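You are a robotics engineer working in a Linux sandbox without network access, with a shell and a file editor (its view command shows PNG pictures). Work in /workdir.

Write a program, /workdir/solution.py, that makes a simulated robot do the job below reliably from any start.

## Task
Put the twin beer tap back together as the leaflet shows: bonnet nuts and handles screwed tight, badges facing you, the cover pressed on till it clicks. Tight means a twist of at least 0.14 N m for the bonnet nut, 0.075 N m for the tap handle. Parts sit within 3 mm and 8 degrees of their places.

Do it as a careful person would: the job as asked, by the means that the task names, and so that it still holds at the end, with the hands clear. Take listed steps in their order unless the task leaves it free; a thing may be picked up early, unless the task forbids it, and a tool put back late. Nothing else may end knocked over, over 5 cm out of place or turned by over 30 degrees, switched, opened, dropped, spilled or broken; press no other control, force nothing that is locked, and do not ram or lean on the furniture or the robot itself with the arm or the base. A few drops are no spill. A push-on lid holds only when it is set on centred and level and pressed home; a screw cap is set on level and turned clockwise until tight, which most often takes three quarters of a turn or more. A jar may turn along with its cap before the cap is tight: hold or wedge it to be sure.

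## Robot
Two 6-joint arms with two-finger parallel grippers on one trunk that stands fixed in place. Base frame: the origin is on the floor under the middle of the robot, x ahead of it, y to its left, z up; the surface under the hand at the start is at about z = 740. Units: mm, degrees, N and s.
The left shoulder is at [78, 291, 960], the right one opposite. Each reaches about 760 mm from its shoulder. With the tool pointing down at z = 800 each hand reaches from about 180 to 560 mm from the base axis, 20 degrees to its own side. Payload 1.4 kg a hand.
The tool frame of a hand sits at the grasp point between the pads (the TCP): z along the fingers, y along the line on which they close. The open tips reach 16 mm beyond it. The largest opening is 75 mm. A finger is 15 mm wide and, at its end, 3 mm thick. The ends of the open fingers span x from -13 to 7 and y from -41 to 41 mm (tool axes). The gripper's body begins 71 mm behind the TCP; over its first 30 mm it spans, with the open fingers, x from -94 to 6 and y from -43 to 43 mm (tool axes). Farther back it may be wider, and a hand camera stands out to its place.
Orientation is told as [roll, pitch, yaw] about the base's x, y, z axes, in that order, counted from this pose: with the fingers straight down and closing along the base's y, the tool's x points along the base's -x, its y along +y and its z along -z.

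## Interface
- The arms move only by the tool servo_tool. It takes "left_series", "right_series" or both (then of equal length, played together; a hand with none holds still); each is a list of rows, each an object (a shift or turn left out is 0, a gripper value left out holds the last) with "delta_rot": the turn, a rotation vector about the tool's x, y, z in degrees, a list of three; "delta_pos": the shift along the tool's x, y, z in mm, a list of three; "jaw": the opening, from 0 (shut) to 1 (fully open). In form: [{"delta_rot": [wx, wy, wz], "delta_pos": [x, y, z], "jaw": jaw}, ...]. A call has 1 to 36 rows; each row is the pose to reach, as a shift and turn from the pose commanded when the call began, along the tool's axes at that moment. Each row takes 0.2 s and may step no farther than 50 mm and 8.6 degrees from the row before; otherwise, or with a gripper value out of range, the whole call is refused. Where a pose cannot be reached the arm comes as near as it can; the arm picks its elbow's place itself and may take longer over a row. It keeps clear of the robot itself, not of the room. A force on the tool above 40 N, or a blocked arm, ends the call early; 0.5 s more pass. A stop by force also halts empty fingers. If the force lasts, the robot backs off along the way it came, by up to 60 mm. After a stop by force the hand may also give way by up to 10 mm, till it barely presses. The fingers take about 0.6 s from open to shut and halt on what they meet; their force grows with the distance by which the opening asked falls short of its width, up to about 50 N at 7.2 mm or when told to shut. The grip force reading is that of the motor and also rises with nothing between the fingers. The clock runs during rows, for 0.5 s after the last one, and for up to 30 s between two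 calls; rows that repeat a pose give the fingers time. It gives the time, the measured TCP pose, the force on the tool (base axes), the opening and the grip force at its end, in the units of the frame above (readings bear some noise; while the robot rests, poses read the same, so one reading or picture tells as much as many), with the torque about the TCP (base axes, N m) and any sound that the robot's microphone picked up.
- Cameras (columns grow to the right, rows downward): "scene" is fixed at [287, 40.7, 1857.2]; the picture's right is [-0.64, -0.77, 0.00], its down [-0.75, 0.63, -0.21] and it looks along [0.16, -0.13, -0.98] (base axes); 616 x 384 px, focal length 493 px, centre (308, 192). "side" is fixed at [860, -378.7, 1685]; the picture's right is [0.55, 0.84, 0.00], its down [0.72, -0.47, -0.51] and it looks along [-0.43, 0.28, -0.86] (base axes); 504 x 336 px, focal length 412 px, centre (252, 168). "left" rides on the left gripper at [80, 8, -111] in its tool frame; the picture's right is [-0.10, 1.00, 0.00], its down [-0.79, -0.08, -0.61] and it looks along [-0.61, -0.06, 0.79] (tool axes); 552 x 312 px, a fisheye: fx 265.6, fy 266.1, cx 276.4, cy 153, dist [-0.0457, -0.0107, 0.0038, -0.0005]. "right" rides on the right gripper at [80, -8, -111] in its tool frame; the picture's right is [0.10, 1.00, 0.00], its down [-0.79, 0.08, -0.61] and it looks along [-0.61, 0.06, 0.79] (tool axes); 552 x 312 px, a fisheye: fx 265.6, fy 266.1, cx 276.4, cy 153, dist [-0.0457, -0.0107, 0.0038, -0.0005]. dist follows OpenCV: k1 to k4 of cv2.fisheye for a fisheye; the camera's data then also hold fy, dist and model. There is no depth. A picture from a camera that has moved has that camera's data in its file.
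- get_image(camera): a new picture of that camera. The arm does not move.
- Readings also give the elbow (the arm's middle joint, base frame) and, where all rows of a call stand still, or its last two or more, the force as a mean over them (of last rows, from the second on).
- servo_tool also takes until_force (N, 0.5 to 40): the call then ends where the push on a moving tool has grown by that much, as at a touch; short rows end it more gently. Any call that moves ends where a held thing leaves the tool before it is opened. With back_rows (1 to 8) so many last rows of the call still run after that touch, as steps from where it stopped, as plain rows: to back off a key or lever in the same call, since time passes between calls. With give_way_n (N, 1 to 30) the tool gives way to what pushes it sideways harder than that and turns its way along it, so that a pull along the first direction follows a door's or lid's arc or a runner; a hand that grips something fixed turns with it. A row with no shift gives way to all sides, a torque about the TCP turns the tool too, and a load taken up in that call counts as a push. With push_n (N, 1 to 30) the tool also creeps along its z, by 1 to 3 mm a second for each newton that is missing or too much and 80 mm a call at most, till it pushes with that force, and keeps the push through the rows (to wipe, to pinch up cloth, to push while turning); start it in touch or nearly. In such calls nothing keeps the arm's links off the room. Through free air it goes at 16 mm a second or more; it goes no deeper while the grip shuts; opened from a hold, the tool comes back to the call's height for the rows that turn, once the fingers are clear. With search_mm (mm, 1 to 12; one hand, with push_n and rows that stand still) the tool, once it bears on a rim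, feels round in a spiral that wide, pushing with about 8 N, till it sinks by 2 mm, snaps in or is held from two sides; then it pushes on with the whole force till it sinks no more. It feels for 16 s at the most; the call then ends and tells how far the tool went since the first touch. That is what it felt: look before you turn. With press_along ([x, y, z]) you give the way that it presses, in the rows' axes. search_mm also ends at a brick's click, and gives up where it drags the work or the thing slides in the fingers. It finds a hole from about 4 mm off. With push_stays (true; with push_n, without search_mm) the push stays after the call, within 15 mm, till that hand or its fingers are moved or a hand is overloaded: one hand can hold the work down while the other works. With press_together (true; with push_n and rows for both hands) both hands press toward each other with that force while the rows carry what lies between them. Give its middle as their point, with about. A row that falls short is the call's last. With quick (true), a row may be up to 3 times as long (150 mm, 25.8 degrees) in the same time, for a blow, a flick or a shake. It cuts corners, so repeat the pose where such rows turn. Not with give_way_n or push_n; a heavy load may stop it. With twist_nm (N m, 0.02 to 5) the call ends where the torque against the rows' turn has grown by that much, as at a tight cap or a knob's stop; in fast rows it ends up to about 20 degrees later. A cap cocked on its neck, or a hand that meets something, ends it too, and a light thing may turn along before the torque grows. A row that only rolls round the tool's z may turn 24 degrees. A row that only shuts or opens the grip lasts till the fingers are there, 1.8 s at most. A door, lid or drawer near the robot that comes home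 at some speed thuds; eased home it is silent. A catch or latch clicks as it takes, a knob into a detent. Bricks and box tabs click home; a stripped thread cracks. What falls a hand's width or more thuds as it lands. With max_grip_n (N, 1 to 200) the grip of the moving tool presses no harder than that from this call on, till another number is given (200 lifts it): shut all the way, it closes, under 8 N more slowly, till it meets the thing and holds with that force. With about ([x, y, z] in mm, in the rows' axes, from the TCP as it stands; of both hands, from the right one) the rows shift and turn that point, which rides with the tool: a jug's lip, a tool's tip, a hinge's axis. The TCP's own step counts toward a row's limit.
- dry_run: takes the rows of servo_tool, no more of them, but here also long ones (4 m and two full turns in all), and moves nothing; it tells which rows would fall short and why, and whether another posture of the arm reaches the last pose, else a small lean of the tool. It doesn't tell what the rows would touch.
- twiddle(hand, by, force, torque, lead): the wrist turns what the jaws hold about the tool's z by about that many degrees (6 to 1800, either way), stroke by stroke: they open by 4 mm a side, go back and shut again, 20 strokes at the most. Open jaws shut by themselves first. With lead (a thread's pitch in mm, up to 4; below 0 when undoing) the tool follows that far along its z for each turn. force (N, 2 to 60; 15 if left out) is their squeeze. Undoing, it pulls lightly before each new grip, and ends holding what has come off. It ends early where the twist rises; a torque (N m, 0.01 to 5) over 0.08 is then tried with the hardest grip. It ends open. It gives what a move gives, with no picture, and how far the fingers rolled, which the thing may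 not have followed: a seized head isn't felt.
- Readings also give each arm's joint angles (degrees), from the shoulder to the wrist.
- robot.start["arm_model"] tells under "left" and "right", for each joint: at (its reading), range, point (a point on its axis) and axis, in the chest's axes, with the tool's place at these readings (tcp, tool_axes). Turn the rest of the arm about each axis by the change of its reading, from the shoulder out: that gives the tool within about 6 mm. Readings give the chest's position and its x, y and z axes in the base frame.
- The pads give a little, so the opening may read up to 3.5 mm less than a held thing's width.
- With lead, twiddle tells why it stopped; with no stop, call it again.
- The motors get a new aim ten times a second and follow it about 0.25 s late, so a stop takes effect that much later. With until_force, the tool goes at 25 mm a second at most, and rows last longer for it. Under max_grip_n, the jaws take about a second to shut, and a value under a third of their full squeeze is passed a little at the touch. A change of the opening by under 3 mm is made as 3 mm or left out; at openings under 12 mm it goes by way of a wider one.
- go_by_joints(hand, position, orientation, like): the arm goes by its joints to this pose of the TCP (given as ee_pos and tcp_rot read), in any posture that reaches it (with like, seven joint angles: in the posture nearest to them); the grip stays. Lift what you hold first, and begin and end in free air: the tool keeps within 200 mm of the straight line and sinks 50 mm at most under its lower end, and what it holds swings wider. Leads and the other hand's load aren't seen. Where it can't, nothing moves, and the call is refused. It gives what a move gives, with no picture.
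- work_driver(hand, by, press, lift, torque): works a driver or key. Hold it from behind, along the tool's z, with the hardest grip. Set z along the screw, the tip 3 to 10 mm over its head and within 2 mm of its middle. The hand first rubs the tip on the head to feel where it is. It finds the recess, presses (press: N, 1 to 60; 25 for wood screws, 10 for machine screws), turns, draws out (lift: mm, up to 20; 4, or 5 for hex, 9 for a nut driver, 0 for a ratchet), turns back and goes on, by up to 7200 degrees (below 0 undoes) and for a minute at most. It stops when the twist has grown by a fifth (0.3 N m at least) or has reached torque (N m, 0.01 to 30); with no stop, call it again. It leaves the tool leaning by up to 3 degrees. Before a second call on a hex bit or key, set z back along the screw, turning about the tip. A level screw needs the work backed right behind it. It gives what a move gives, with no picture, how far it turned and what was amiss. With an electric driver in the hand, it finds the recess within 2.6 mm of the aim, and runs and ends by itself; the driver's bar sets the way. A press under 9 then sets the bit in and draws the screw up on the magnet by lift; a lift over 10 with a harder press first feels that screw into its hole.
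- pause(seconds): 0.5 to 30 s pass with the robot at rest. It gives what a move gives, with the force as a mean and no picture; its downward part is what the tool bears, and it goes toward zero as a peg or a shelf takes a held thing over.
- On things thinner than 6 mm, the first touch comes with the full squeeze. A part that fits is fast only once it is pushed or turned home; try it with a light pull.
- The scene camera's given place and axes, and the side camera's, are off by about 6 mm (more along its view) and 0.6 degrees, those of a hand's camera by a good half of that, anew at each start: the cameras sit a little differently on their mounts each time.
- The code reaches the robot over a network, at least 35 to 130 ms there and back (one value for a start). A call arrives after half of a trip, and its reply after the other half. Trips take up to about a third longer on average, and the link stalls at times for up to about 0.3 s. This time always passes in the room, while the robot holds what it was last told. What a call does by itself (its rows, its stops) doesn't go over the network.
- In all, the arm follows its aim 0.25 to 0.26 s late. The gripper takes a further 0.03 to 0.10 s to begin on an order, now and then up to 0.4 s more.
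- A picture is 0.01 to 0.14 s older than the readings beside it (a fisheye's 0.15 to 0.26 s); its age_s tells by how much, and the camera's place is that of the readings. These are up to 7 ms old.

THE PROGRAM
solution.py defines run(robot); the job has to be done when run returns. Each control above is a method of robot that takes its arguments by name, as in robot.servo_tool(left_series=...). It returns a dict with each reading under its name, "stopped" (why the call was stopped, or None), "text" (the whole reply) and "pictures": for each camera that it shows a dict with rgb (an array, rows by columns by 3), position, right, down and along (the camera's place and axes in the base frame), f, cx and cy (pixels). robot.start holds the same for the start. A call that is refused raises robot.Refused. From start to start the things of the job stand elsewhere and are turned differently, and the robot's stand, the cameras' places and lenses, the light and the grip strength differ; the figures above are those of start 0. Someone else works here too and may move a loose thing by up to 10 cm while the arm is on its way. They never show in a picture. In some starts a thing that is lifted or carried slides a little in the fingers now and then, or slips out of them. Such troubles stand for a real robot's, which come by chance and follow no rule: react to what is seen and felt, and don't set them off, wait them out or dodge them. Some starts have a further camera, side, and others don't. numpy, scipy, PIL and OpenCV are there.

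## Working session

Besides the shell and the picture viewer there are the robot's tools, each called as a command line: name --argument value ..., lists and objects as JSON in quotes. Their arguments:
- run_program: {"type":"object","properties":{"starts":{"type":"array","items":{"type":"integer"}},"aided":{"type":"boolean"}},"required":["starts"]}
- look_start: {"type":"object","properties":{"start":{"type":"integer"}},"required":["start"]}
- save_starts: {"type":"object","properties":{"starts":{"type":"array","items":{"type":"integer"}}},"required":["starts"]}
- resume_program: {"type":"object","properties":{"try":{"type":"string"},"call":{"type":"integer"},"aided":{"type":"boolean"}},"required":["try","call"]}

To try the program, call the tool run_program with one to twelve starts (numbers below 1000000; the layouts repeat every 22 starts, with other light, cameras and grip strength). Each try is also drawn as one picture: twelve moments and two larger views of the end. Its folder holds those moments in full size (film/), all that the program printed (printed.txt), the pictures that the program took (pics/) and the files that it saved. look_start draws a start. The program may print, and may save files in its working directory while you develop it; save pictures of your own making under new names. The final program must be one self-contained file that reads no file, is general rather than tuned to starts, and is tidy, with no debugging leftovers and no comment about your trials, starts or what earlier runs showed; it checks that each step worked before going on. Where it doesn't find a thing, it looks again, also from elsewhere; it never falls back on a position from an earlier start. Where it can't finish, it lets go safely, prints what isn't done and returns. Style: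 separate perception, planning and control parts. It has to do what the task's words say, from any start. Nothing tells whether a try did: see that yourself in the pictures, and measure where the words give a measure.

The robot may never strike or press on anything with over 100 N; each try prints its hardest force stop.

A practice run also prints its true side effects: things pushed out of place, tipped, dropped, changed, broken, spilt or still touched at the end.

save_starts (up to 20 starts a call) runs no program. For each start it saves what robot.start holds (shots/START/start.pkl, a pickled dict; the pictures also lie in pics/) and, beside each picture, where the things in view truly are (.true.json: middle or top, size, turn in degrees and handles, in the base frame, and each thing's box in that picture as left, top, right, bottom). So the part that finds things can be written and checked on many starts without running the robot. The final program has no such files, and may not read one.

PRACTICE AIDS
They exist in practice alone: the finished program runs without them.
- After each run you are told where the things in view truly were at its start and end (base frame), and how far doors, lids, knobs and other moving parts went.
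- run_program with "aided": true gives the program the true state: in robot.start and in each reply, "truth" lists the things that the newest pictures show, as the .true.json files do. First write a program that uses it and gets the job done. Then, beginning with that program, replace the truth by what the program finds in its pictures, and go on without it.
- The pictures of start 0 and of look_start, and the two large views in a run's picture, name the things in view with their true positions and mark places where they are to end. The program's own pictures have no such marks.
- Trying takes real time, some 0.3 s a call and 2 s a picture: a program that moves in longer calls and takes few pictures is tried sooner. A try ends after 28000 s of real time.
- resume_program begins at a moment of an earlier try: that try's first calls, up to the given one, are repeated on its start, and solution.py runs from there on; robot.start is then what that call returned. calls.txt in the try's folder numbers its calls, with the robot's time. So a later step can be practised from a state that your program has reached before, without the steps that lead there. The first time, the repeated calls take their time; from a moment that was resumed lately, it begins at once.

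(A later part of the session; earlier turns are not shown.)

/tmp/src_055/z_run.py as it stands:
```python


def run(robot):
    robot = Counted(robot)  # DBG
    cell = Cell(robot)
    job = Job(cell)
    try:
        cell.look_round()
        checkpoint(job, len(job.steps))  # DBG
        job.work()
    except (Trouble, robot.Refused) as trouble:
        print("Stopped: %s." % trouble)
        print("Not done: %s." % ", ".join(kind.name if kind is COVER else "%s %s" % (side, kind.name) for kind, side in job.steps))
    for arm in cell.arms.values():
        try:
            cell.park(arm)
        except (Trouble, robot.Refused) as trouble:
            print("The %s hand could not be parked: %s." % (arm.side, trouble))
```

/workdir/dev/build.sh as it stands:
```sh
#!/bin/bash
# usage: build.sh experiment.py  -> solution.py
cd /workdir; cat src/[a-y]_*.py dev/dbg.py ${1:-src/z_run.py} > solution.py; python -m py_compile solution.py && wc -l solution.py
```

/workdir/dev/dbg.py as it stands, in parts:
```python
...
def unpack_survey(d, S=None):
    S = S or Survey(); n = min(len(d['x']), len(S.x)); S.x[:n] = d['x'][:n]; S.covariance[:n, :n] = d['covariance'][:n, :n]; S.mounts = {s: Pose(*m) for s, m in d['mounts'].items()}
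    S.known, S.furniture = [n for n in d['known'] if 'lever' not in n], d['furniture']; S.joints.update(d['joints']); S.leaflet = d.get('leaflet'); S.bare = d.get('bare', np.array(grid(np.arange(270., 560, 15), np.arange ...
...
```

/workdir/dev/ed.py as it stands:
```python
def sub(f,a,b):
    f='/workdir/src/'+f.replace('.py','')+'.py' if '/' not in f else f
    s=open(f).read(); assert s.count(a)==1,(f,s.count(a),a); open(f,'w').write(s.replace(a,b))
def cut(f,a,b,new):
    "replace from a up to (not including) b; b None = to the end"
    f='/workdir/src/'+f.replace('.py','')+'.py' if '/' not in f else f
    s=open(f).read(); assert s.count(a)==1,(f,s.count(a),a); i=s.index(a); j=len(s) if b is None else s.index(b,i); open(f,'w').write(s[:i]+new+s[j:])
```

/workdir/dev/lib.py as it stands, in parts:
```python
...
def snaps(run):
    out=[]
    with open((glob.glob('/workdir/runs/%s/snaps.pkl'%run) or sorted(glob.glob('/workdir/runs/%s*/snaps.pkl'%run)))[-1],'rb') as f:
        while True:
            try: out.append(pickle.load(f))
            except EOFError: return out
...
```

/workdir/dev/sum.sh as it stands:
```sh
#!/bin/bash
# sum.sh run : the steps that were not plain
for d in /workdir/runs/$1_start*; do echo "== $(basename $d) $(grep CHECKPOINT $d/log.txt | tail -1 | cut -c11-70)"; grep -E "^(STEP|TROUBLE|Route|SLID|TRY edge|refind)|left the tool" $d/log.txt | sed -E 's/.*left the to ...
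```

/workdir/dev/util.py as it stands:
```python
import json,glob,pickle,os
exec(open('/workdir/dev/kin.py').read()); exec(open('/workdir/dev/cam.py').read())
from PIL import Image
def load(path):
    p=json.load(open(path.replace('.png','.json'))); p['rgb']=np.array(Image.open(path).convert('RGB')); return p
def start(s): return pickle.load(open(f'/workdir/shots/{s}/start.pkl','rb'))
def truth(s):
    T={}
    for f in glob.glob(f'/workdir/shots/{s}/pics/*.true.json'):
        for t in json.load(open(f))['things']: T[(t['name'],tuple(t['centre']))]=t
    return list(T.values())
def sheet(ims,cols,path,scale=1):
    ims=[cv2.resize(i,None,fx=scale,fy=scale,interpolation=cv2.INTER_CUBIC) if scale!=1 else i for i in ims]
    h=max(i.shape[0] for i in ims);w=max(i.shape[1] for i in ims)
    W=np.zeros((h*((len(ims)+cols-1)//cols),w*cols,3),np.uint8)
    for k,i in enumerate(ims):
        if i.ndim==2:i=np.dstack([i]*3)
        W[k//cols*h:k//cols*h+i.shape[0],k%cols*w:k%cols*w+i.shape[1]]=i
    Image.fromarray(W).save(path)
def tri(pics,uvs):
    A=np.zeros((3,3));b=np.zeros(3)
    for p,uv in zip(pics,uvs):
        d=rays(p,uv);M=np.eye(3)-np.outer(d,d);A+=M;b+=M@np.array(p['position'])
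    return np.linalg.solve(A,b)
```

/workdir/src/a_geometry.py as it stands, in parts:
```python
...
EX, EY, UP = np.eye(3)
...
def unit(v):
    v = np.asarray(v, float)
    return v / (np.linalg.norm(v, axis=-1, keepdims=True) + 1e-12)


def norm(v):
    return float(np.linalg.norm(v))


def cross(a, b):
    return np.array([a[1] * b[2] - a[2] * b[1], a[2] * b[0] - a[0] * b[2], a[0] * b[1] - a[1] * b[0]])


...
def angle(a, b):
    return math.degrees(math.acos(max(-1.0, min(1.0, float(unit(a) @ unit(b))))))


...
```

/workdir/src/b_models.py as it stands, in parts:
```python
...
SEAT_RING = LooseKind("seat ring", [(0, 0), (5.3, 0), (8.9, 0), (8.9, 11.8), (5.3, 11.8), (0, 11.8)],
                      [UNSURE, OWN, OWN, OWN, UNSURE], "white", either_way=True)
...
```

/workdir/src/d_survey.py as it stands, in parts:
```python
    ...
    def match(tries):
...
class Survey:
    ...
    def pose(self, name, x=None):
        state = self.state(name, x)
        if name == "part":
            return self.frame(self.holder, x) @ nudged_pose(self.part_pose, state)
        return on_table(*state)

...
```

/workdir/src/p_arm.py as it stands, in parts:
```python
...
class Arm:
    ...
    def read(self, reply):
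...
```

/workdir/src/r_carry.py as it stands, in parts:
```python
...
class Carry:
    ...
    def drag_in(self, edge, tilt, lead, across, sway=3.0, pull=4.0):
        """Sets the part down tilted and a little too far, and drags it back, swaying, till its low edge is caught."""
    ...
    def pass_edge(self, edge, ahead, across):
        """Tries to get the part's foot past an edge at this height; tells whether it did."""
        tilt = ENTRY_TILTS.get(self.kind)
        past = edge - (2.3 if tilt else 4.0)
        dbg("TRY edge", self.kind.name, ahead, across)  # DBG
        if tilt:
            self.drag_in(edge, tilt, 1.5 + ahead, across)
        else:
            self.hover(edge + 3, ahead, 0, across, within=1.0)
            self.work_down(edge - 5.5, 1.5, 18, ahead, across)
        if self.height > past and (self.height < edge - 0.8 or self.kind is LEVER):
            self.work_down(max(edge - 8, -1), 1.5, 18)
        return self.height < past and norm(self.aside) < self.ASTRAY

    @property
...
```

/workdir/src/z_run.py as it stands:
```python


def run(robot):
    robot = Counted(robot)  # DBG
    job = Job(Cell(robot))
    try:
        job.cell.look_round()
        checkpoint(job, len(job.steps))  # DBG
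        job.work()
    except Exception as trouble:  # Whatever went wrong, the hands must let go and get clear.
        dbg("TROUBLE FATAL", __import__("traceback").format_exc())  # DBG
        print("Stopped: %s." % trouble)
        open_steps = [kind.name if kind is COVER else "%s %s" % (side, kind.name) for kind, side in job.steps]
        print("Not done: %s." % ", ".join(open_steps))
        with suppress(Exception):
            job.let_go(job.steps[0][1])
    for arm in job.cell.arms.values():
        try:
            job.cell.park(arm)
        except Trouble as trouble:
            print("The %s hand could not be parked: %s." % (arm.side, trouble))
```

```bash
cd /workdir && cat > /tmp/s3.py <<'E'
from lib import *
import re,ast
rows=[]
for d in sorted(glob.glob('/workdir/runs/0[67]*_start*')):
    run=os.path.basename(d)
    if int(run[:3])<65 or not os.path.exists(d+'/snaps.pkl') or not glob.glob(d+'/cp_*.pkl'): continue
    L=open(d+'/log.txt').read().split('\n')
    S=unpack_survey(pickle.load(open(sorted(glob.glob(d+'/cp_*.pkl'))[0],'rb'))['survey'])
    R=S.pose('tap').R; sn={s['no']:s for s in snaps(run)}
    cur=None; k=0
    for l in L:
        if l.startswith('Route') or l.startswith('STEP'): k=0; cur=None
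        if l.startswith('TRY lower') and cur is not None: cur['lower']=cur.get('lower',0)+1
        if l.startswith('TRY edge'):
            k+=1; cur=dict(run=run,k=k,kind=l.split()[2],a=[float(v) for v in l.split()[-2:]],T=[]); 
            if k>1: rows[-1]['failed']=1
            rows.append(cur)
        m=re.match(r'T (\d+) .* H fit \S+ off (\[.*?\]) tilt (\d+)',l)
        if m and cur is not None and int(m[1]) in sn and 'lower' not in cur:
            s=sn[int(m[1])]; tp,tR=s['pic']['tool']; on=unit((tR[:,2]-tR[:,0])*[1,1,0]); sd=cross(UP,on); off=R@np.array(ast.literal_eval(m[2]))
            cur['T'].append((off@on,off@sd,off[2],int(m[3]),angle(tR[:,2],-UP)))
for kind in ('cover','ball','friction','handle','badge'):
    Rr=[r for r in rows if r['kind']==kind and len(r['T'])>1]
    print(kind,len(Rr),'failed',sum(r.get('failed',0) for r in Rr),'first tries',sum(r['k']==1 for r in Rr),'failed',sum(r.get('failed',0) for r in Rr if r['k']==1))
    for r in [r for r in Rr if r.get('failed')][:16]:
        print('   ',r['run'][1:3],r['run'][9:],r['k'],'lean %.0f'%r['T'][0][4],*r['a'],'|'.join('%.1f %.1f %.1f'%t[:3] for t in r['T'][-3:]),r.get('lower',''))
E
dev/py /tmp/s3.py
```

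```text
cover 39 failed 6 first tries 33 failed 5
    65 43 1 lean 46 0.0 0.0 2.2 1.6 11.7|3.2 1.0 7.7 
    66 25 1 lean 25 0.0 0.0 2.5 1.0 10.8|2.3 -0.2 5.2|2.5 -0.3 4.5 
    68 42 1 lean 25 0.0 0.0 2.1 -0.0 9.9|2.6 -0.3 7.9 
    68 42 2 lean 25 0.0 0.0 1.3 0.5 9.1|0.4 -0.3 6.1 
    68 44 1 lean 36 0.0 0.0 2.5 1.1 10.5|3.4 0.2 8.1 
    72 46 1 lean 25 0.0 0.0 1.8 -0.2 11.4|0.8 -0.2 4.9|0.5 -0.3 4.7 
ball 80 failed 16 first tries 64 failed 3
    66 27 1 lean 19 0.0 0.0 25.1 0.8 55.2|2.4 1.0 32.0|-2.2 -2.2 19.7 3
    66 27 2 lean 18 0.0 0.0 -1.0 -0.1 30.0|0.5 0.2 30.4|-1.9 0.2 20.8 3
    66 27 3 lean 27 -1.2 0.0 0.4 -1.2 30.0|-2.1 0.0 21.5 4
    66 27 4 lean 27 1.2 0.0 2.6 -0.9 30.2|-2.1 0.0 21.1 4
    66 27 5 lean 27 0.0 1.0 0.9 0.4 30.2|-1.8 -0.4 21.7 4
    66 27 6 lean 27 0.0 -1.0 1.8 -1.0 30.2|-2.2 -0.8 20.2 4
    66 27 7 lean 27 -2.4 0.0 -0.3 -0.0 30.1|-2.4 0.3 21.0 4
    66 27 8 lean 27 2.4 0.0 3.9 -0.6 29.5|-1.7 -0.8 21.2 4
    66 27 9 lean 27 -1.2 -1.0 0.2 -1.4 29.6|-2.5 -0.4 20.7 4
    66 27 10 lean 27 1.2 1.0 2.4 0.4 29.2|-2.3 -0.4 21.2 4
    66 27 11 lean 27 -1.2 1.0 -0.3 0.2 30.8|-1.1 -0.3 22.0 4
    66 27 12 lean 27 1.2 -1.0 3.0 -1.9 30.0|-1.6 -0.1 20.7 4
    66 27 13 lean 27 -3.6 0.0 -1.2 -0.5 30.2|-2.2 -0.4 20.3 4
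    66 27 14 lean 27 3.6 0.0 5.4 -1.7 29.5|-2.4 0.2 21.7 4
    68 44 1 lean 30 0.0 0.0 1.6 -0.4 30.7|4.4 0.7 24.0|6.2 -0.2 22.0 1
    72 49 1 lean 19 0.0 0.0 2.3 -1.8 29.3|3.5 1.0 25.6|3.9 1.1 25.5 
friction 69 failed 8 first tries 61 failed 6
    65 33 1 lean 22 0.0 0.0 0.2 0.2 41.2|7.0 -0.5 37.0 
    66 24 1 lean 31 0.0 0.0 -0.2 -0.4 38.5|3.0 1.1 37.2 
    68 38 1 lean 21 0.0 0.0 0.0 -0.4 38.0|0.4 -0.3 39.2|3.4 -0.4 38.0 
    72 49 1 lean 22 0.0 0.0 -1.4 1.4 41.6|-0.3 0.2 40.5|8.4 0.2 40.1 
    72 50 1 lean 31 0.0 0.0 1.2 -0.8 43.2|-1.4 -0.8 38.0|4.2 -0.5 38.0 
    72 50 2 lean 31 0.0 0.0 -1.3 -0.0 41.4|-0.5 -0.1 40.8|7.9 0.5 38.4 
    72 51 1 lean 21 0.0 0.0 -0.8 -1.2 40.1|-0.5 -0.2 40.0|4.2 0.6 38.2 
    72 51 2 lean 21 0.0 0.0 0.7 -0.0 42.1|4.2 -1.1 38.2 
handle 86 failed 25 first tries 61 failed 12
    65 26 1 lean 49 0.0 0.0 0.4 0.7 14.6|9.4 1.3 12.7 
    65 30 1 lean 80 0.0 0.0 -0.5 -0.5 14.6|2.9 1.2 12.5 
    65 33 1 lean 62 0.0 0.0 -0.9 -0.8 15.0|0.2 -0.0 14.9|7.0 1.3 12.8 
    65 35 1 lean 51 0.0 0.0 0.1 -0.8 15.8|2.9 -1.4 12.3 
    65 35 2 lean 52 0.0 0.0 0.7 -0.1 14.4|-1.7 -0.4 8.4|-0.5 0.1 8.6 
    65 35 3 lean 49 -1.2 0.0 -1.1 -0.7 16.0|-1.2 0.2 8.5|0.4 0.5 8.5 
    65 35 4 lean 49 1.2 0.0 1.2 1.3 15.2|0.7 -0.5 8.6|0.5 -0.7 8.6 
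    65 35 5 lean 50 0.0 1.0 0.5 0.7 16.0|-0.7 0.5 9.3|0.2 -0.4 8.9 
    65 35 6 lean 51 0.0 -1.0 0.6 0.1 16.0|-1.0 -1.1 8.6|-1.0 -0.8 8.5 
    65 35 7 lean 50 -2.4 0.0 -1.7 0.8 15.4|-2.3 -0.2 8.6|-1.3 -0.3 8.6 
    65 35 8 lean 51 2.4 0.0 1.7 0.3 16.2|5.7 -0.0 16.6 
    65 35 9 lean 51 -1.2 -1.0 -0.9 -1.5 16.1|-1.7 -0.8 8.7|-1.4 -0.7 8.5 
    65 35 10 lean 50 1.2 1.0 1.0 0.7 12.3|1.5 1.9 16.2|2.1 1.0 16.3 
    65 35 11 lean 50 -1.2 1.0 -0.7 0.4 14.0|-1.8 -0.2 8.6|-1.1 -0.2 8.6 
    65 35 12 lean 50 1.2 -1.0 1.8 -0.4 13.7|0.2 -0.7 9.4|-0.2 -0.6 9.1 
    65 35 13 lean 50 -3.6 0.0 -3.6 1.2 15.5|-2.5 0.1 8.6|-1.5 -0.4 8.6 
badge 80 failed 14 first tries 66 failed 11
    65 28 1 lean 44 0.0 0.0 -0.6 -0.7 18.3|6.5 1.1 15.8 
    65 28 1 lean 52 0.0 0.0 0.0 0.7 20.3|5.3 3.2 16.0 
    65 28 2 lean 53 0.0 0.0 0.5 0.9 18.5|0.4 0.8 18.5|5.6 0.0 16.0 
    65 33 1 lean 23 0.0 0.0 -0.9 0.1 19.0|2.1 -1.9 15.1 
    65 35 1 lean 32 0.0 0.0 1.6 1.1 20.2|0.9 1.0 18.9|1.7 2.5 15.5 
    65 43 1 lean 24 0.0 0.0 1.2 -0.2 18.0|-0.2 -1.3 16.9|1.8 -1.9 15.3 
    66 29 1 lean 28 0.0 0.0 -0.4 -0.8 17.4|-0.5 -0.7 17.3|4.3 1.6 15.0 
    68 27 1 lean 24 0.0 0.0 0.5 -1.5 20.0|-0.7 0.0 17.9|1.4 2.7 16.6 
    68 36 1 lean 34 0.0 0.0 -0.9 0.3 16.9|-1.0 0.1 16.2|3.2 -1.4 16.3 
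    68 37 1 lean 30 0.0 0.0 -2.0 -1.1 17.4|0.5 -0.1 19.5|5.1 1.2 16.7 
    68 37 2 lean 30 0.0 0.0 -0.3 -0.2 19.2|5.0 1.6 16.6 
    68 41 1 lean 31 0.0 0.0 0.5 -0.7 18.7|4.1 -0.4 16.5 
    68 41 2 lean 31 0.0 0.0 0.2 -2.1 17.1|0.2 -1.1 16.5|4.7 1.0 16.6 
    72 46 1 lean 29 0.0 0.0 1.0 1.2 19.4|0.7 0.1 19.2|3.2 -3.0 16.6 
```

```bash
cd /workdir && cat > /tmp/e.py <<'E'
from ed import *
sub('r_carry','''            self.drag_in(edge, tilt, 1.5 + ahead, across)
''','''            self.drag_in(edge, tilt, (0.4 if self.kind is SEAT_RING else 1.5) + ahead, across)
''')
sub('r_carry','''        return self.height < past and norm(self.aside) < self.ASTRAY
''','''        fingers_on_rim = self.kind is SEAT_RING and self.height < edge - 1.2 and norm(self.aside) < 1.0
        return fingers_on_rim or self.height < past and norm(self.aside) < self.ASTRAY
''')
E
dev/py /tmp/e.py && dev/build.sh
```

```text
3014 solution.py
```

run_program --starts '[45,47,52,53]'

```text
start 45: the program ran to its end; ended at 1754 s after 952 calls; force stops 0; side effects: none; picture: runs/073_start45/film.png
truly, at the start (base frame, mm): seat ring middle [370.0, -96.0, 746.0], turned 100.0 degrees; ball lever middle [509.0, 276.0, 788.0], turned -90.0 degrees; friction ring middle [570.0, 47.0, 750.0], turned -111.0 degrees; beer badge middle [509.0, 201.0, 783.0], turned -90.0 degrees; seat ring middle [390.0, -431.0, 746.0], turned -55.0 degrees; ball lever middle [448.0, -271.0, 788.0], turned -97.0 degrees; friction ring middle [481.0, -337.0, 751.0], turned 155.0 degrees; water badge middle [457.0, -197.0, 783.0], turned -97.0 degrees; bonnet nut middle [315.0, 61.0, 757.0], turned -160.0 degrees; tap handle middle [382.0, 6.0, 751.0], turned 96.0 degrees; bonnet nut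 middle [408.0, -184.0, 767.0], turned 87.0 degrees; tap handle middle [587.0, -322.0, 751.0], turned -73.0 degrees; manifold cover middle [241.0, 0.0, 747.0], turned 32.0 degrees; parts board middle [469.0, 276.0, 759.0], turned -90.0 degrees; parts board middle [408.0, -266.0, 759.0], turned -97.0 degrees
truly, at the end (base frame, mm): ball lever middle [456.0, 60.0, 855.0], turned -92.0 degrees; beer badge middle [532.0, 60.0, 861.0], turned -90.0 degrees; ball lever middle [457.0, -81.0, 855.0], turned -91.0 degrees; water badge middle [530.0, -80.0, 861.0], turned -91.0 degrees; bonnet nut middle [457.0, 60.0, 849.0], turned -140.0 degrees; tap handle middle [456.0, 60.0, 922.0], turned -93.0 degrees; bonnet nut middle [457.0, -80.0, 849.0], turned 109.0 degrees; tap handle middle [457.0, -81.0, 922.0], turned -154.0 degrees; manifold cover middle [532.0, -10.0, 843.0], turned -39.0 degrees; parts board middle [408.0, -267.0, 759.0], turned -97.0 degrees; parts board middle [469.0, 276.0, 759.0], turned -90.0 degrees

start 47: the program ran to its end; ended at 1424 s after 771 calls; force stops 0; side effects: none; picture: runs/073_start47/film.png
truly, at the start (base frame, mm): seat ring middle [608.0, 162.0, 746.0], turned 105.0 degrees; ball lever middle [498.0, 266.0, 788.0], turned -91.0 degrees; friction ring middle [347.0, 169.0, 744.0], turned 82.0 degrees; beer badge middle [496.0, 192.0, 783.0], turned -91.0 degrees; seat ring middle [327.0, 22.0, 746.0], turned 138.0 degrees; ball lever middle [417.0, -335.0, 788.0], turned -115.0 degrees; friction ring middle [586.0, -77.0, 744.0], turned 100.0 degrees; water badge middle [449.0, -267.0, 783.0], turned -115.0 degrees; bonnet nut middle [365.0, 105.0, 757.0], turned 31.0 degrees; tap handle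 middle [303.0, 207.0, 751.0], turned -25.0 degrees; bonnet nut middle [407.0, -107.0, 757.0], turned -2.0 degrees; tap handle middle [301.0, -265.0, 756.0], turned -140.0 degrees; manifold cover middle [262.0, -85.0, 747.0], turned -165.0 degrees; parts board middle [458.0, 267.0, 759.0], turned -91.0 degrees; parts board middle [381.0, -317.0, 759.0], turned -115.0 degrees
truly, at the end (base frame, mm): seat ring middle [457.0, 60.0, 839.0], turned 117.0 degrees; ball lever middle [457.0, 60.0, 855.0], turned -92.0 degrees; beer badge middle [532.0, 60.0, 861.0], turned -90.0 degrees; seat ring middle [457.0, -80.0, 839.0], turned 118.0 degrees; ball lever middle [457.0, -80.0, 855.0], turned -92.0 degrees; friction ring middle [456.0, -79.0, 858.0], turned 97.0 degrees; water badge middle [532.0, -80.0, 861.0], turned -91.0 degrees; bonnet nut middle [457.0, 60.0, 849.0], turned -26.0 degrees; tap handle middle [457.0, 60.0, 922.0], turned -141.0 degrees; bonnet nut middle [457.0, -80.0, 849.0], turned -21.0 degrees; tap handle middle [457.0, -80.0, 922.0], turned 107.0 degrees; manifold cover middle [532.0, -10.0, 843.0], turned -105.0 degrees; parts board middle [381.0, -317.0, 759.0], turned -115.0 degrees; parts board middle [458.0, 267.0, 759.0], turned -91.0 degrees

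start 52: the program ran to its end; ended at 1724 s after 927 calls; force stops 0; side effects: none; picture: runs/073_start52/film.png
truly, at the start (base frame, mm): seat ring middle [625.0, 151.0, 746.0], turned -167.0 degrees; ball lever middle [485.0, 177.0, 788.0], turned -87.0 degrees; friction ring middle [413.0, -122.0, 744.0], turned 148.0 degrees; beer badge middle [488.0, 102.0, 783.0], turned -87.0 degrees; seat ring middle [565.0, -363.0, 746.0], turned 26.0 degrees; ball lever middle [464.0, -388.0, 788.0], turned -90.0 degrees; friction ring middle [561.0, -283.0, 744.0], turned -113.0 degrees; water badge middle [464.0, -313.0, 783.0], turned -90.0 degrees; bonnet nut middle [309.0, 24.0, 757.0], turned -73.0 degrees; tap handle middle [301.0, 126.0, 751.0], turned -71.0 degrees; bonnet nut middle [216.0, -329.0, 757.0], turned 118.0 degrees; tap handle middle [276.0, -166.0, 751.0], turned -64.0 degrees; manifold cover middle [262.0, -225.0, 747.0], turned 79.0 degrees; parts board middle [445.0, 175.0, 759.0], turned -87.0 degrees; parts board middle [424.0, -388.0, 759.0], turned -90.0 degrees
truly, at the end (base frame, mm): ball lever middle [457.0, -41.0, 855.0], turned -92.0 degrees; friction ring middle [456.0, -41.0, 858.0], turned 139.0 degrees; beer badge middle [532.0, -40.0, 861.0], turned -90.0 degrees; ball lever middle [457.0, -180.0, 855.0], turned -92.0 degrees; water badge middle [532.0, -181.0, 861.0], turned -90.0 degrees; bonnet nut middle [457.0, -40.0, 849.0], turned -103.0 degrees; tap handle middle [457.0, -180.0, 922.0], turned -137.0 degrees; bonnet nut middle [457.0, -180.0, 849.0], turned 153.0 degrees; tap handle middle [457.0, -41.0, 922.0], turned -154.0 degrees; manifold cover middle [532.0, -110.0, 843.0],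 turned 18.0 degrees; parts board middle [424.0, -388.0, 759.0], turned -90.0 degrees; parts board middle [445.0, 175.0, 759.0], turned -87.0 degrees

start 53: the program ran to its end; ended at 1419 s after 802 calls; force stops 0; side effects: none; picture: runs/073_start53/film.png
truly, at the start (base frame, mm): seat ring middle [361.0, 114.0, 756.0], turned -138.0 degrees; ball lever middle [456.0, 220.0, 788.0], turned -85.0 degrees; friction ring middle [472.0, 282.0, 754.0], turned 9.0 degrees; beer badge middle [462.0, 146.0, 783.0], turned -85.0 degrees; seat ring middle [391.0, -152.0, 746.0], turned 114.0 degrees; ball lever middle [537.0, -275.0, 788.0], turned -90.0 degrees; friction ring middle [653.0, -230.0, 744.0], turned 69.0 degrees; water badge middle [537.0, -200.0, 783.0], turned -90.0 degrees; bonnet nut middle [544.0, 221.0, 757.0], turned 155.0 degrees; tap handle middle [332.0, 355.0, 755.0], turned 43.0 degrees; bonnet nut middle [653.0, -327.0, 757.0], turned 28.0 degrees; tap handle middle [369.0, -221.0, 751.0], turned -159.0 degrees; manifold cover middle [385.0, 41.0, 747.0], turned -131.0 degrees; parts board middle [416.0, 217.0, 759.0], turned -85.0 degrees; parts board middle [497.0, -275.0, 759.0], turned -90.0 degrees
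truly, at the end (base frame, mm): seat ring middle [507.0, 60.0, 839.0], turned -155.0 degrees; ball lever middle [506.0, 60.0, 855.0], turned -92.0 degrees; friction ring middle [507.0, 60.0, 858.0], turned -24.0 degrees; beer badge middle [583.0, 59.0, 861.0], turned -90.0 degrees; seat ring middle [507.0, -80.0, 839.0], turned 121.0 degrees; ball lever middle [506.0, -80.0, 855.0], turned -91.0 degrees; friction ring middle [507.0, -80.0, 858.0], turned 66.0 degrees; water badge middle [582.0, -80.0, 861.0], turned -91.0 degrees; bonnet nut middle [507.0, 60.0, 849.0], turned 128.0 degrees; tap handle middle [506.0, 60.0, 922.0], turned -102.0 degrees; bonnet nut middle [507.0, -80.0, 849.0], turned 47.0 degrees; tap handle middle [506.0, -80.0, 922.0], turned -149.0 degrees; manifold cover middle [582.0, -10.0, 843.0], turned -151.0 degrees; parts board middle [416.0, 217.0, 759.0], turned -85.0 degrees; parts board middle [497.0, -275.0, 759.0], turned -90.0 degrees
```

```bash
cd /workdir && dev/sum.sh 073 500; cat src/s_fasten.py; cat src/z_run.py
```

```text
== 073_start45  0 call 951 real 1011 cpu 218 rss 453
ball lever right: ball fit 0.71 right 20 20 [-84 -261 48] 0 | S | e | e | e | e | 
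friction ring left: fric drag 30.43 left 62 62 [38 57 10] 0 | fric drag 8.57 left 57 57 [46 45 8] 24 | fric fit 1.27 right 2 50 [-52 -327 12] 49 | e | 
friction ring right: fric drag 8.17 left 52 52 [47 47 8] 22 | fric drag 8.5 left 40 40 [48 47 7] 21 | fric drag 5.35 left 46 46 [50 71 10] 90 | fric drag 4.91 left 52 52 [55 75 4] 1 | fric fit 2.02 left 40 40 [52 188 4] 0 | e | 
bonnet nut right: bonn fit 0.88 right 20 20 [-124 -174 28] 0 | !the bonnet nut is no longer where it was | bonn fit 0.84 right 20 20 [-141 -229 28] 0 | refind [0.74 0.71] | 
handle left: hand fit 2.54 left 37 50 [-150 16 10] 87 | DROP | !the left hand was stopped on its way | hand rest 3.48 left 41 40 [-79 15 10] 90 | hand fit 0.72 right 18 70 [-254 15 10] 88 | e | 
== 073_start47  0 call 770 real 847 cpu 148 rss 453
seat ring left: seat fit 1.09 left 21 20 [75 172 6] 1 | !the seat ring is no longer where it was | seat fit 0.98 left 20 20 [66 236 6] 1 | e | 
friction ring right: fric drag 3.49 right 54 54 [55 -66 4] 0 | fric fit 1.2 right 30 30 [86 -126 4] 0 | e | 
== 073_start52  0 call 926 real 974 cpu 195 rss 505
bonnet nut right: bonn rest 2.34 right 31 30 [-317 -219 17] 2 | bonn fit 0.71 right 10 10 [-217 80 18] 1 | refind [0.66 0.63] | 
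handle right: hand rest 2.04 left 7 10 [-232 235 11] 87 | hand fit 0.92 right 18 70 [-256 109 11] 88 | e | 
== 073_start53  0 call 801 real 854 cpu 148 rss 451
handle left: hand fit 2.16 left 35 60 [-249 367 11] 93 | e | e | e | e | 


# ----------------------------------------------------------------------------
# Control: pressing and screwing
# ----------------------------------------------------------------------------

class Fastening:
    """A hand that comes from above to a part which already sits on the tap."""

    def __init__(self, cell, kind, side):
        self.cell, self.survey, self.kind, self.side = cell, cell.survey, kind, side
        self.arm = self.R = self.pinch = self.grip_height = self.sweep = None

    @property
    def seat(self):
        return self.survey.pose("tap") @ seat_of(self.kind, self.side)

    def tool(self, height, turn=0.0):
        """The tool's pose at a part that is this high over its seat."""
        return Pose(self.seat((0, 0, self.grip_height + height)), rz(turn) @ self.R) @ Pose(-self.pinch)

    def look(self):
        picture = self.cell.picture(self.arm.side)
        picture.fits = self.survey.improve(picture, self.survey.known + ["part"], self.cell.clutter())
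        snap(picture, self.survey, picture.fits, self.kind)  # DBG
        rep(self)  # DBG

    def come(self, grip_height, pinch, opening, sweeps):
        """Chooses the hand, its pose and the width of its strokes, and brings it to just above the part."""
        cell, survey = self.cell, self.survey
        self.grip_height, self.pinch = grip_height, pinch
        room, place = cell.room_to_plan(), self.seat((0, 0, grip_height))
        options = [(cost + 0.4 * rank, tool, arm, sweep) for rank, sweep in enumerate(sweeps) for arm in cell.usable
                   for cost, tool in [Reach(survey, arm.side, room).from_above(place, pinch, opening, sweep)]]
        cost, tool, self.arm, self.sweep = min(options, key=first)
        dbg("from above", cost, self.arm.side, self.sweep, tool and angle(tool.axis, -UP))  # DBG
        if cost == np.inf:
            raise Hopeless("no hand can come to the %s from above" % self.kind.name)
        self.R = tool.R
        cell.park(cell.other(self.arm))
        cell.setbacks.append((self.arm.side, tool))
        room = Room(survey.solids() + cell.clutter() + self.kind.shape.at(survey.pose("part")), cell.other(self.arm).body())
        self.arm.travel(self.arm.joints_for(self.tool(45, self.sweep / 2)), room, opening)
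        for height in (40, 15):
            self.arm.move(self.tool(height, self.sweep / 2))
            self.look()

    def press(self):
        """Presses on the part with shut fingertips till it clicks."""
        self.come(self.kind.height, np.array([1.0, 0.0, FINGER_TIP]), 0, [0])
        arm = self.arm
        for spot in (np.zeros(3), *(9 * circle(3))):
            arm.move(self.tool(7).shifted(spot), within=1.2)
            arm.glide(self.tool(0).shifted(spot), step=2)
            top, clicked = self.seat((0, 0, self.grip_height)) + spot, False
            for force in (4, 8, 12, 16, 20, 24, 28, 32):
                aim = arm.aim_for(self.tool(0).shifted(spot), -force * UP, top)
                stopped = arm.send([arm.aim.toward(aim, share) for share in (0.4, 0.8, 1.0)])
                clicked = arm.heard("snap") or arm.heard("click")
                if clicked or stopped:
                    break
            arm.glide(self.tool(0).shifted(spot), step=6)
            arm.glide(self.tool(20).shifted(spot))
            self.survey.strained(arm.side, 1)
            if clicked:
                return
        raise Trouble("the %s did not click" % self.kind.name)

    def arc(self, start, end, height, sink=0.0):
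        shares = np.linspace(0, 1, math.ceil(abs(end - start) / 7) + 1)
        return [self.arm.aim_for(self.tool(height - sink * share, start + share * (end - start))) for share in shares]

    @property
    def turn(self):
        """How far the tool stands turned from the middle of its stroke."""
        return turn_of(self.arm.pose.R @ self.R.T)[2]

    def screw(self):
        """Turns the part clockwise, stroke by stroke, till it resists with well over the twist that is asked."""
        grip_height, width, force = (21, 33.0, 30) if self.kind is NUT else (70, 22.5, 24)
        opening = width + 12
        self.come(grip_height, DEEP_PINCH, opening, (120, 90, 60, 36))
        arm, half = self.arm, self.sweep / 2
        turned, running, tight = 0.0, [], False
        arm.move(self.tool(THREAD_LENGTH, half), within=1.5)
        while not tight and turned < 2200:
            height = max(0.0, THREAD_LENGTH - THREAD_PITCH * turned / 360)
            arm.grip(0, force)
            if abs(arm.width - width) > 3:
                break
            stopped = arm.send(self.arc(half, -half, height, 1.5), twist_nm=0.2)
            turned += half - self.turn
            usual = np.median(running) if len(running) > 2 else 0.08
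            running.append(arm.torque[2])
            dbg("STROKE", turned, arm.torque[2], arm.width, bool(stopped))  # DBG
            if stopped or arm.torque[2] > usual + 0.12:
                trials = 1 if turned > 0.85 * 360 * THREAD_LENGTH / THREAD_PITCH else 2
                tight = all(self.resists(height, opening, force, usual + 0.15) for _ in range(trials))
            self.go_back(half, height, opening)
            if len(running) % 3 == 0:
                self.survey.loosen("part", [0.3, 0.3, 1.5, 1, 1, 1])
                self.look()
        arm.withdraw(self.tool(0, half), 45 * UP)
        if not tight:
            raise Trouble("the %s did not come tight" % self.kind.name)

    def go_back(self, end, height, opening):
        start = self.turn
        self.arm.grip(opening)
        self.arm.send(self.arc(start, end, height))

    def resists(self, height, opening, force, torque):
        """Takes a new grip and turns in short steps; tells whether the part held against this torque."""
        arm, half = self.arm, self.sweep / 2
        self.go_back(half, height, opening)
        arm.grip(0, force)
        felt = []
        for start in np.arange(half, max(-half, half - 54), -9.0):
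            arm.send(self.arc(start, start - 9, height))
            felt.append(arm.torque[2])
            if len(felt) > 2 and min(felt[-2:]) > torque:
                break
        dbg("RESISTS", np.array(felt), torque)  # DBG
        if max(felt) > torque and self.kind is HANDLE:
            arm.send(self.arc(self.turn, self.turn + LEVER_PLAY, height))
        return max(felt) > torque


def run(robot):
    robot = Counted(robot)  # DBG
    job = Job(Cell(robot))
    try:
        job.cell.look_round()
        checkpoint(job, len(job.steps))  # DBG
        job.work()
    except Exception as trouble:  # Whatever went wrong, the hands must let go and get clear.
        dbg("TROUBLE FATAL", __import__("traceback").format_exc())  # DBG
        print("Stopped: %s." % trouble)
        open_steps = [kind.name if kind is COVER else "%s %s" % (side, kind.name) for kind, side in job.steps]
        print("Not done: %s." % ", ".join(open_steps))
        with suppress(Exception):
            job.let_go(job.steps[0][1])
    for arm in job.cell.arms.values():
        try:
            job.cell.park(arm)
        except Trouble as trouble:
            print("The %s hand could not be parked: %s." % (arm.side, trouble))
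```

```bash
cd /workdir && grep -l "crack" runs/*/log.txt | head; grep -ho "heard: [a-z, ]*" runs/0[67]*/log.txt | sort | uniq -c; for d in runs/06[5-9]* runs/07*; do [ -f $d/log.txt ] && awk '/^STEP/{s=$2" "$3} /left the tool|slipped out/{print s}' $d/log.txt; done | sort | uniq -c; cat src/q_cell.py
```

```text
     49 heard: snap
      4 heard: thud
      1 heard: thud 
      2 bonnet nut
      3 handle left
      3 handle right


# ----------------------------------------------------------------------------
# Control: both arms in their surroundings, and looking round
# ----------------------------------------------------------------------------

class Cell:
    """The two arms and what is known of the things round them."""

    def __init__(self, robot):
        self.robot, self.survey = robot, Survey()
        self.arms = {side: Arm(robot, side, self.survey) for side in SIDES}
        self.fixed_cameras = [name for name in robot.start.get("pictures", ["scene"]) if name not in SIDES]
        self.racked = {(kind, side): Part(kind, Pose(), 0.0, guided=True) for side in SIDES for kind in (LEVER, BADGE)}
        self.parts = list(self.racked.values())
        self.usable, self.pictures, self.awkward, self.setbacks = [], [], [], []

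    def clutter(self, without=None):
        """The solids of the parts that are not on the tap."""
        return [solid for part in self.parts if part is not without and part.match > 0.55 for solid in part.solids()]

    def other(self, arm):
        return self.arms[opposite(arm.side)]

    def room(self, arm):
        return Room(self.survey.solids() + self.clutter(), self.other(arm).body())

    def room_to_plan(self, without=None):
        return Room(self.survey.solids() + self.clutter(without), setbacks=self.setbacks)

    def mishaps_at(self, part):
        return sum(norm(part.middle - place) < 20 for place in self.awkward)

    def park(self, arm):
        if joint_way(arm.joints, PARKED[arm.side]) > 40:
            arm.travel(PARKED[arm.side], self.room(arm))

    def picture(self, camera):
        """A new picture in which the robot's own parts are marked as hiding what lies behind them."""
        if camera in SIDES:
            picture = self.arms[camera].picture()
        else:
            picture = Picture(camera, self.robot.get_image(camera=camera)["pictures"][camera])
            self.survey.place(picture)
        picture.cover_solids(Solids(stand(0)))
        for side in SIDES:
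            if side != camera:
                picture.cover_balls(self.arms[side].body())
        return picture

    def view(self, target, wish, arms=None, blockers=(), earlier=()):
        """A list with one picture of a point, or with none. The nearer hand takes it, unless the other sees much better."""
        blockers, options = Solids(stand(2) + list(blockers)), []
        for rank, arm in enumerate(sorted(arms or self.usable, key=lambda arm: norm(target - shoulder(arm.side)))):
            room = Room(self.survey.solids() + self.clutter(), parked_balls(opposite(arm.side)))
            options += [(cost + 2 * rank, joints, arm)
                        for cost, joints in viewpoints(self.survey, arm.side, room, target, wish, blockers, earlier)]
        for _, joints, arm in sorted(options, key=first):
            with suppress(Trouble):
                self.park(self.other(arm))
                arm.travel(joints, self.room(arm))
                return [self.picture(arm.side)]
        return []

    def find_tap(self):
        survey = self.survey
        for arm in self.arms.values():
            self.park(arm)
        self.pictures = [self.picture(camera) for camera in self.fixed_cameras + list(SIDES)]
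        fixed = self.pictures[:-2]
        if not (survey.find_tap(fixed[:1]) or survey.find_tap(self.pictures)):
            raise Trouble("the tap is not in sight")
        for picture in fixed:
            survey.align([picture])
            survey.improve(picture)
        survey.find_others(self.pictures)
        self.stock_boards()

    def stock_boards(self):
        """Puts the levers and badges where their boards are now."""
        for (kind, side), part in self.racked.items():
            if side + " board" in self.survey.known:
                part.pose, part.match = self.survey.pose(side + " board") @ racked(kind, side), 1.0

    def calibrate(self, arm):
        """Learns how this arm's readings err, by looking at its fingers and at the tap from several places."""
        survey, tap = self.survey, self.survey.pose("tap")
        shots = []
        for opening in (24, 75):
            arm.grip(opening)
            shots.append((arm.picture(), arm.width))
        survey.mounts[arm.side] = find_mount(shots, survey.mounts[arm.side])
        dbg("mount", arm.side, survey.mounts[arm.side].p)  # DBG
        body, board = tap((-40, 0, 60)), tap((-90, 270 * sign_of(arm.side), 0))
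        pictures = []
        for target, *wish in ((board, 0, 10, 330), (body, 0, 20, 330), (body, 30, 30, 300), (body, -30, 35, 280),
                              (body, 0, 45, 260), (body, 0, 10, 260), (board, 0, 35, 250)):
            pictures += self.view(target, wish, [arm])
        if len(pictures) >= 3 and survey.align(pictures[:4]) > 0.5:
            self.usable.append(arm)
            for picture in pictures:
                survey.improve(picture)
            self.pictures += pictures
        self.park(arm)

    def look_round(self):
        """Finds the tap, calibrates the arms that can reach it, and then finds the boards exactly."""
        survey = self.survey
        self.find_tap()
        for arm in self.arms.values():
            if norm((survey.pose("tap")((NECK_X, 0, 0)) - shoulder(arm.side))[:2]) < 740:
                self.calibrate(arm)
        if not self.usable:
            raise Trouble("neither hand's camera could be matched with the tap")
        blind = [side for side in SIDES if self.arms[side] not in self.usable]
        self.pictures = [picture for picture in self.pictures if picture.name not in blind]
        for picture in self.pictures:
            survey.place(picture)
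        survey.find_others([picture for k, picture in enumerate(self.pictures) if k % 2 or picture.name not in SIDES])
        for picture in self.pictures:
            survey.improve(picture, survey.known)
        for picture in self.pictures:
            survey.place(picture)
        self.stock_boards()
        self.take_stock(self.pictures, LOOSE_KINDS)
        self.pictures = []

    def sights(self, pictures):
        hulls = [hull for part in self.parts if part.guided and part.match > 0 for hull in part.hulls()]
        return [Sight(picture, self.survey, hulls) for picture in pictures]

    def take_stock(self, pictures, kinds):
        """Adds the likely places of parts of these kinds to the list. One that overlaps another kind's is trusted less."""
        for found in find_parts(self.sights(pictures), self.survey, kinds):
            overlapping = [part for part in self.parts if overlap(part, found)]
            known = [part for part in overlapping if part.kind is found.kind]
            found.match -= 0.12 * any(part.match > found.match - 0.1 for part in overlapping if part not in known)
            if all(0 < part.match < found.match for part in known):
                self.parts = [part for part in self.parts if part not in known] + [found]
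        dbg("stock", [(p.kind.name[:4], *p.middle.astype(int).tolist(), round(float(p.match), 2)) for p in self.parts if p.match > .55])  # DBG

    def close_views(self, part):
        """Pictures of a part from two sides."""
        others = [other for other in self.parts if other.match > 0.7 and not overlap(other, part)]
        blockers, pictures = self.survey.solids() + [solid for other in others for solid in other.solids()], []
        for turn in (-20, 25):
            pictures += self.view(part.middle, (turn, 20, 220), blockers=blockers, earlier=pictures)
        for picture in pictures:
            picture.fits = self.survey.improve(picture, self.survey.known, self.clutter())
        return pictures

    def inspect(self, guess, least=0.62):
        """Looks closely at a guess; gives the part as it truly lies, or None, and the pictures."""
        pictures = self.close_views(guess)
        guess.match = 0.0
        if not pictures:
            return None, pictures
        sights = self.sights(pictures)
        part = measure_part(guess.kind, guess.middle, sights, self.survey)
        dbg("inspect", part.kind.name, part.middle, part.tilt, part.match)  # DBG
        if part.match < least:
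            return None, pictures
        if part.kind is SEAT_RING:  # The steel end of a handle looks much like one.
            rival = guess_poses(HANDLE, sights, self.survey, part.middle, 30)[0]
            if rival.match > 0.6 and not any(other.kind is HANDLE and overlap(other, rival) for other in self.parts):
                self.parts.append(rival)
        for k, other in enumerate(self.parts):
            near = norm(other.middle - part.middle) < 70 + other.kind.height / 2
            if near and other.kind in LOOSE_KINDS and other.match > 0.45:
                self.parts[k] = other = measure_part(other.kind, other.middle, sights, self.survey)
                if overlap(other, part) and other.kind is not part.kind and other.merit > part.merit + 0.03:
                    return None, pictures
        self.parts = [other for other in self.parts if other is not guess and not overlap(other, part)] + [part]
        return part, pictures

    def look_at(self, places):
        """New pictures from the fixed cameras, and from the hands' cameras turned on these places."""
        pictures = []
        for place in places:
            pair = []
            for turn in (-25, 25):
                pair += self.view(place, (turn, 10, 300), blockers=self.survey.solids(), earlier=pair)
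            pictures += pair
        for arm in self.arms.values():
            self.park(arm)
        pictures += [self.picture(camera) for camera in self.fixed_cameras]
        for picture in pictures:
            self.survey.improve(picture, self.survey.known, self.clutter())
        return pictures

    def find_racked(self, kind, side):
        """The lever or the badge on the board of this side, with close pictures of it."""
        survey, part, board = self.survey, self.racked[kind, side], side + " board"
        if part not in self.parts:
            raise Hopeless("the %s has fallen" % kind.name)
        for aside in (0, 250, 400):
            if aside:
                survey.find_board(side, self.look_at([survey.pose("tap")((-90, aside * sign_of(side), 0))]))
                self.stock_boards()
            pictures = self.close_views(part) if board in survey.known else []
            if any(picture.fits.get(board, 0) >= 0.4 for picture in pictures):
                self.stock_boards()
                return part, pictures
        raise Hopeless("the %s board could not be found" % side)

    def find(self, kind, side, wanted, lost_at=None):
        """A part for the seat on this side, of which `wanted` are still loose, with close pictures of it."""
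        if kind not in LOOSE_KINDS:
            return self.find_racked(kind, side)
        tap = self.survey.pose("tap")
        rounds = [[] if lost_at is None else [lost_at * [1, 1, 0] + TABLE * UP],
                  [tap((-170, y, 0)) for y in (250, 0, -250)], [tap((60, y, 0)) for y in (300, 70, -70, -300)],
                  [tap((x, y, 0)) for x in (-280, -40) for y in (450, 150, -150, -450)]]
        for least in (0.62, 0.55):
            self.parts = [part for part in self.parts if part.match > 0 or part.guided]
            for places in rounds:
                if places:
                    self.take_stock(self.look_at(places), [kind])
                for _ in range(5):
                    guesses = sorted((part for part in self.parts if part.kind is kind and part.match > 0.4),
                                     key=lambda part: -part.match)
                    guesses = [guess for guess in guesses[:wanted] if guess.match > guesses[0].match - 0.25]
                    if guesses:
                        part, pictures = self.inspect(min(guesses, key=lambda guess: (
                            self.mishaps_at(guess), -tap.inv(guess.middle)[1] * sign_of(side))), least)
                        if part:
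                            return part, pictures
        raise Hopeless("no %s could be found" % kind.name)
```

save_starts --starts '[1001,2003,3011,4507,7919,10007,25013,50021,77777,100003,123457,250007,333331,500009,654321,700001,812345,900007,987654,999999]'

```text
shots/1001: start.pkl, pics/000_scene.true.json, pics/000_right.true.json, pics/000_left.true.json, pics/000_side.true.json
shots/2003: start.pkl, pics/000_scene.true.json, pics/000_right.true.json, pics/000_left.true.json, pics/000_side.true.json
shots/3011: start.pkl, pics/000_scene.true.json, pics/000_right.true.json, pics/000_left.true.json, pics/000_side.true.json
shots/4507: start.pkl, pics/000_scene.true.json, pics/000_right.true.json, pics/000_left.true.json, pics/000_side.true.json
shots/7919: start.pkl, pics/000_scene.true.json, pics/000_right.true.json, pics/000_left.true.json, pics/000_side.true.json
shots/10007: start.pkl, pics/000_scene.true.json, pics/000_right.true.json, pics/000_left.true.json, pics/000_side.true.json
shots/25013: start.pkl, pics/000_scene.true.json, pics/000_right.true.json, pics/000_left.true.json, pics/000_side.true.json
shots/50021: start.pkl, pics/000_scene.true.json, pics/000_right.true.json, pics/000_left.true.json, pics/000_side.true.json
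shots/77777: start.pkl, pics/000_scene.true.json, pics/000_right.true.json, pics/000_left.true.json, pics/000_side.true.json
shots/100003: start.pkl, pics/000_scene.true.json, pics/000_right.true.json, pics/000_left.true.json, pics/000_side.true.json
shots/123457: start.pkl, pics/000_scene.true.json, pics/000_right.true.json, pics/000_left.true.json, pics/000_side.true.json
shots/250007: start.pkl, pics/000_scene.true.json, pics/000_right.true.json, pics/000_left.true.json, pics/000_side.true.json
shots/333331: start.pkl, pics/000_scene.true.json, pics/000_right.true.json, pics/000_left.true.json, pics/000_side.true.json
shots/500009: start.pkl, pics/000_scene.true.json, pics/000_right.true.json, pics/000_left.true.json, pics/000_side.true.json
shots/654321: start.pkl, pics/000_scene.true.json, pics/000_right.true.json, pics/000_left.true.json, pics/000_side.true.json
shots/700001: start.pkl, pics/000_scene.true.json, pics/000_right.true.json, pics/000_left.true.json, pics/000_side.true.json
shots/812345: start.pkl, pics/000_scene.true.json, pics/000_right.true.json, pics/000_left.true.json, pics/000_side.true.json
shots/900007: start.pkl, pics/000_scene.true.json, pics/000_right.true.json, pics/000_left.true.json, pics/000_side.true.json
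shots/987654: start.pkl, pics/000_scene.true.json, pics/000_right.true.json, pics/000_left.true.json, pics/000_side.true.json
shots/999999: start.pkl, pics/000_scene.true.json, pics/000_right.true.json, pics/000_left.true.json, pics/000_side.true.json
```

```bash
cd /workdir && cat dev/build.sh dev/final.sh; for d in shots/*; do n=$(basename $d); [ $n -gt 100 ] && echo $n $(ls $d/pics | grep -c side); done | tr '\n' ';'
```

```text
#!/bin/bash
# usage: build.sh experiment.py  -> solution.py
cd /workdir; cat src/[a-y]_*.py dev/dbg.py ${1:-src/z_run.py} > solution.py; python -m py_compile solution.py && wc -l solution.py
#!/bin/bash
# tidy build -> $1 (default /tmp/final.py)
cd /workdir; cat src/[a-z]_*.py | grep -v '# DBG$' | sed '1,/[^ ]/{/^$/d}' > ${1:-/tmp/final.py}; python -m py_compile ${1:-/tmp/final.py} && wc -l ${1:-/tmp/final.py} && python dev/lint.py ${1:-/tmp/final.py}
100003 3;10007 3;1001 3;123457 3;2003 3;250007 3;25013 3;3011 3;333331 3;4507 3;500009 3;50021 3;654321 3;700001 3;77777 3;7919 3;812345 3;900007 3;987654 3;999999 3;
```

```bash
cd /workdir && rm -rf shots/[0-9][0-9][0-9][0-9]* && cat > dev/x_noside.py <<'E'
E
sed 's/^    robot = Counted(robot)  # DBG/    robot = Counted(robot); robot.start = dict(robot.start, pictures={k: v for k, v in robot.start["pictures"].items() if k != "side"})/' src/z_run.py > dev/x_noside.py && dev/build.sh dev/x_noside.py && tail -22 solution.py | head -4
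```

```text
3014 solution.py
        *[('lev', t['tilt']) for t in [true_of(C, LEVER, K.seat.p)] if t.get('tilt', 0) > 2 and K.kind is not LEVER])


def run(robot):
```

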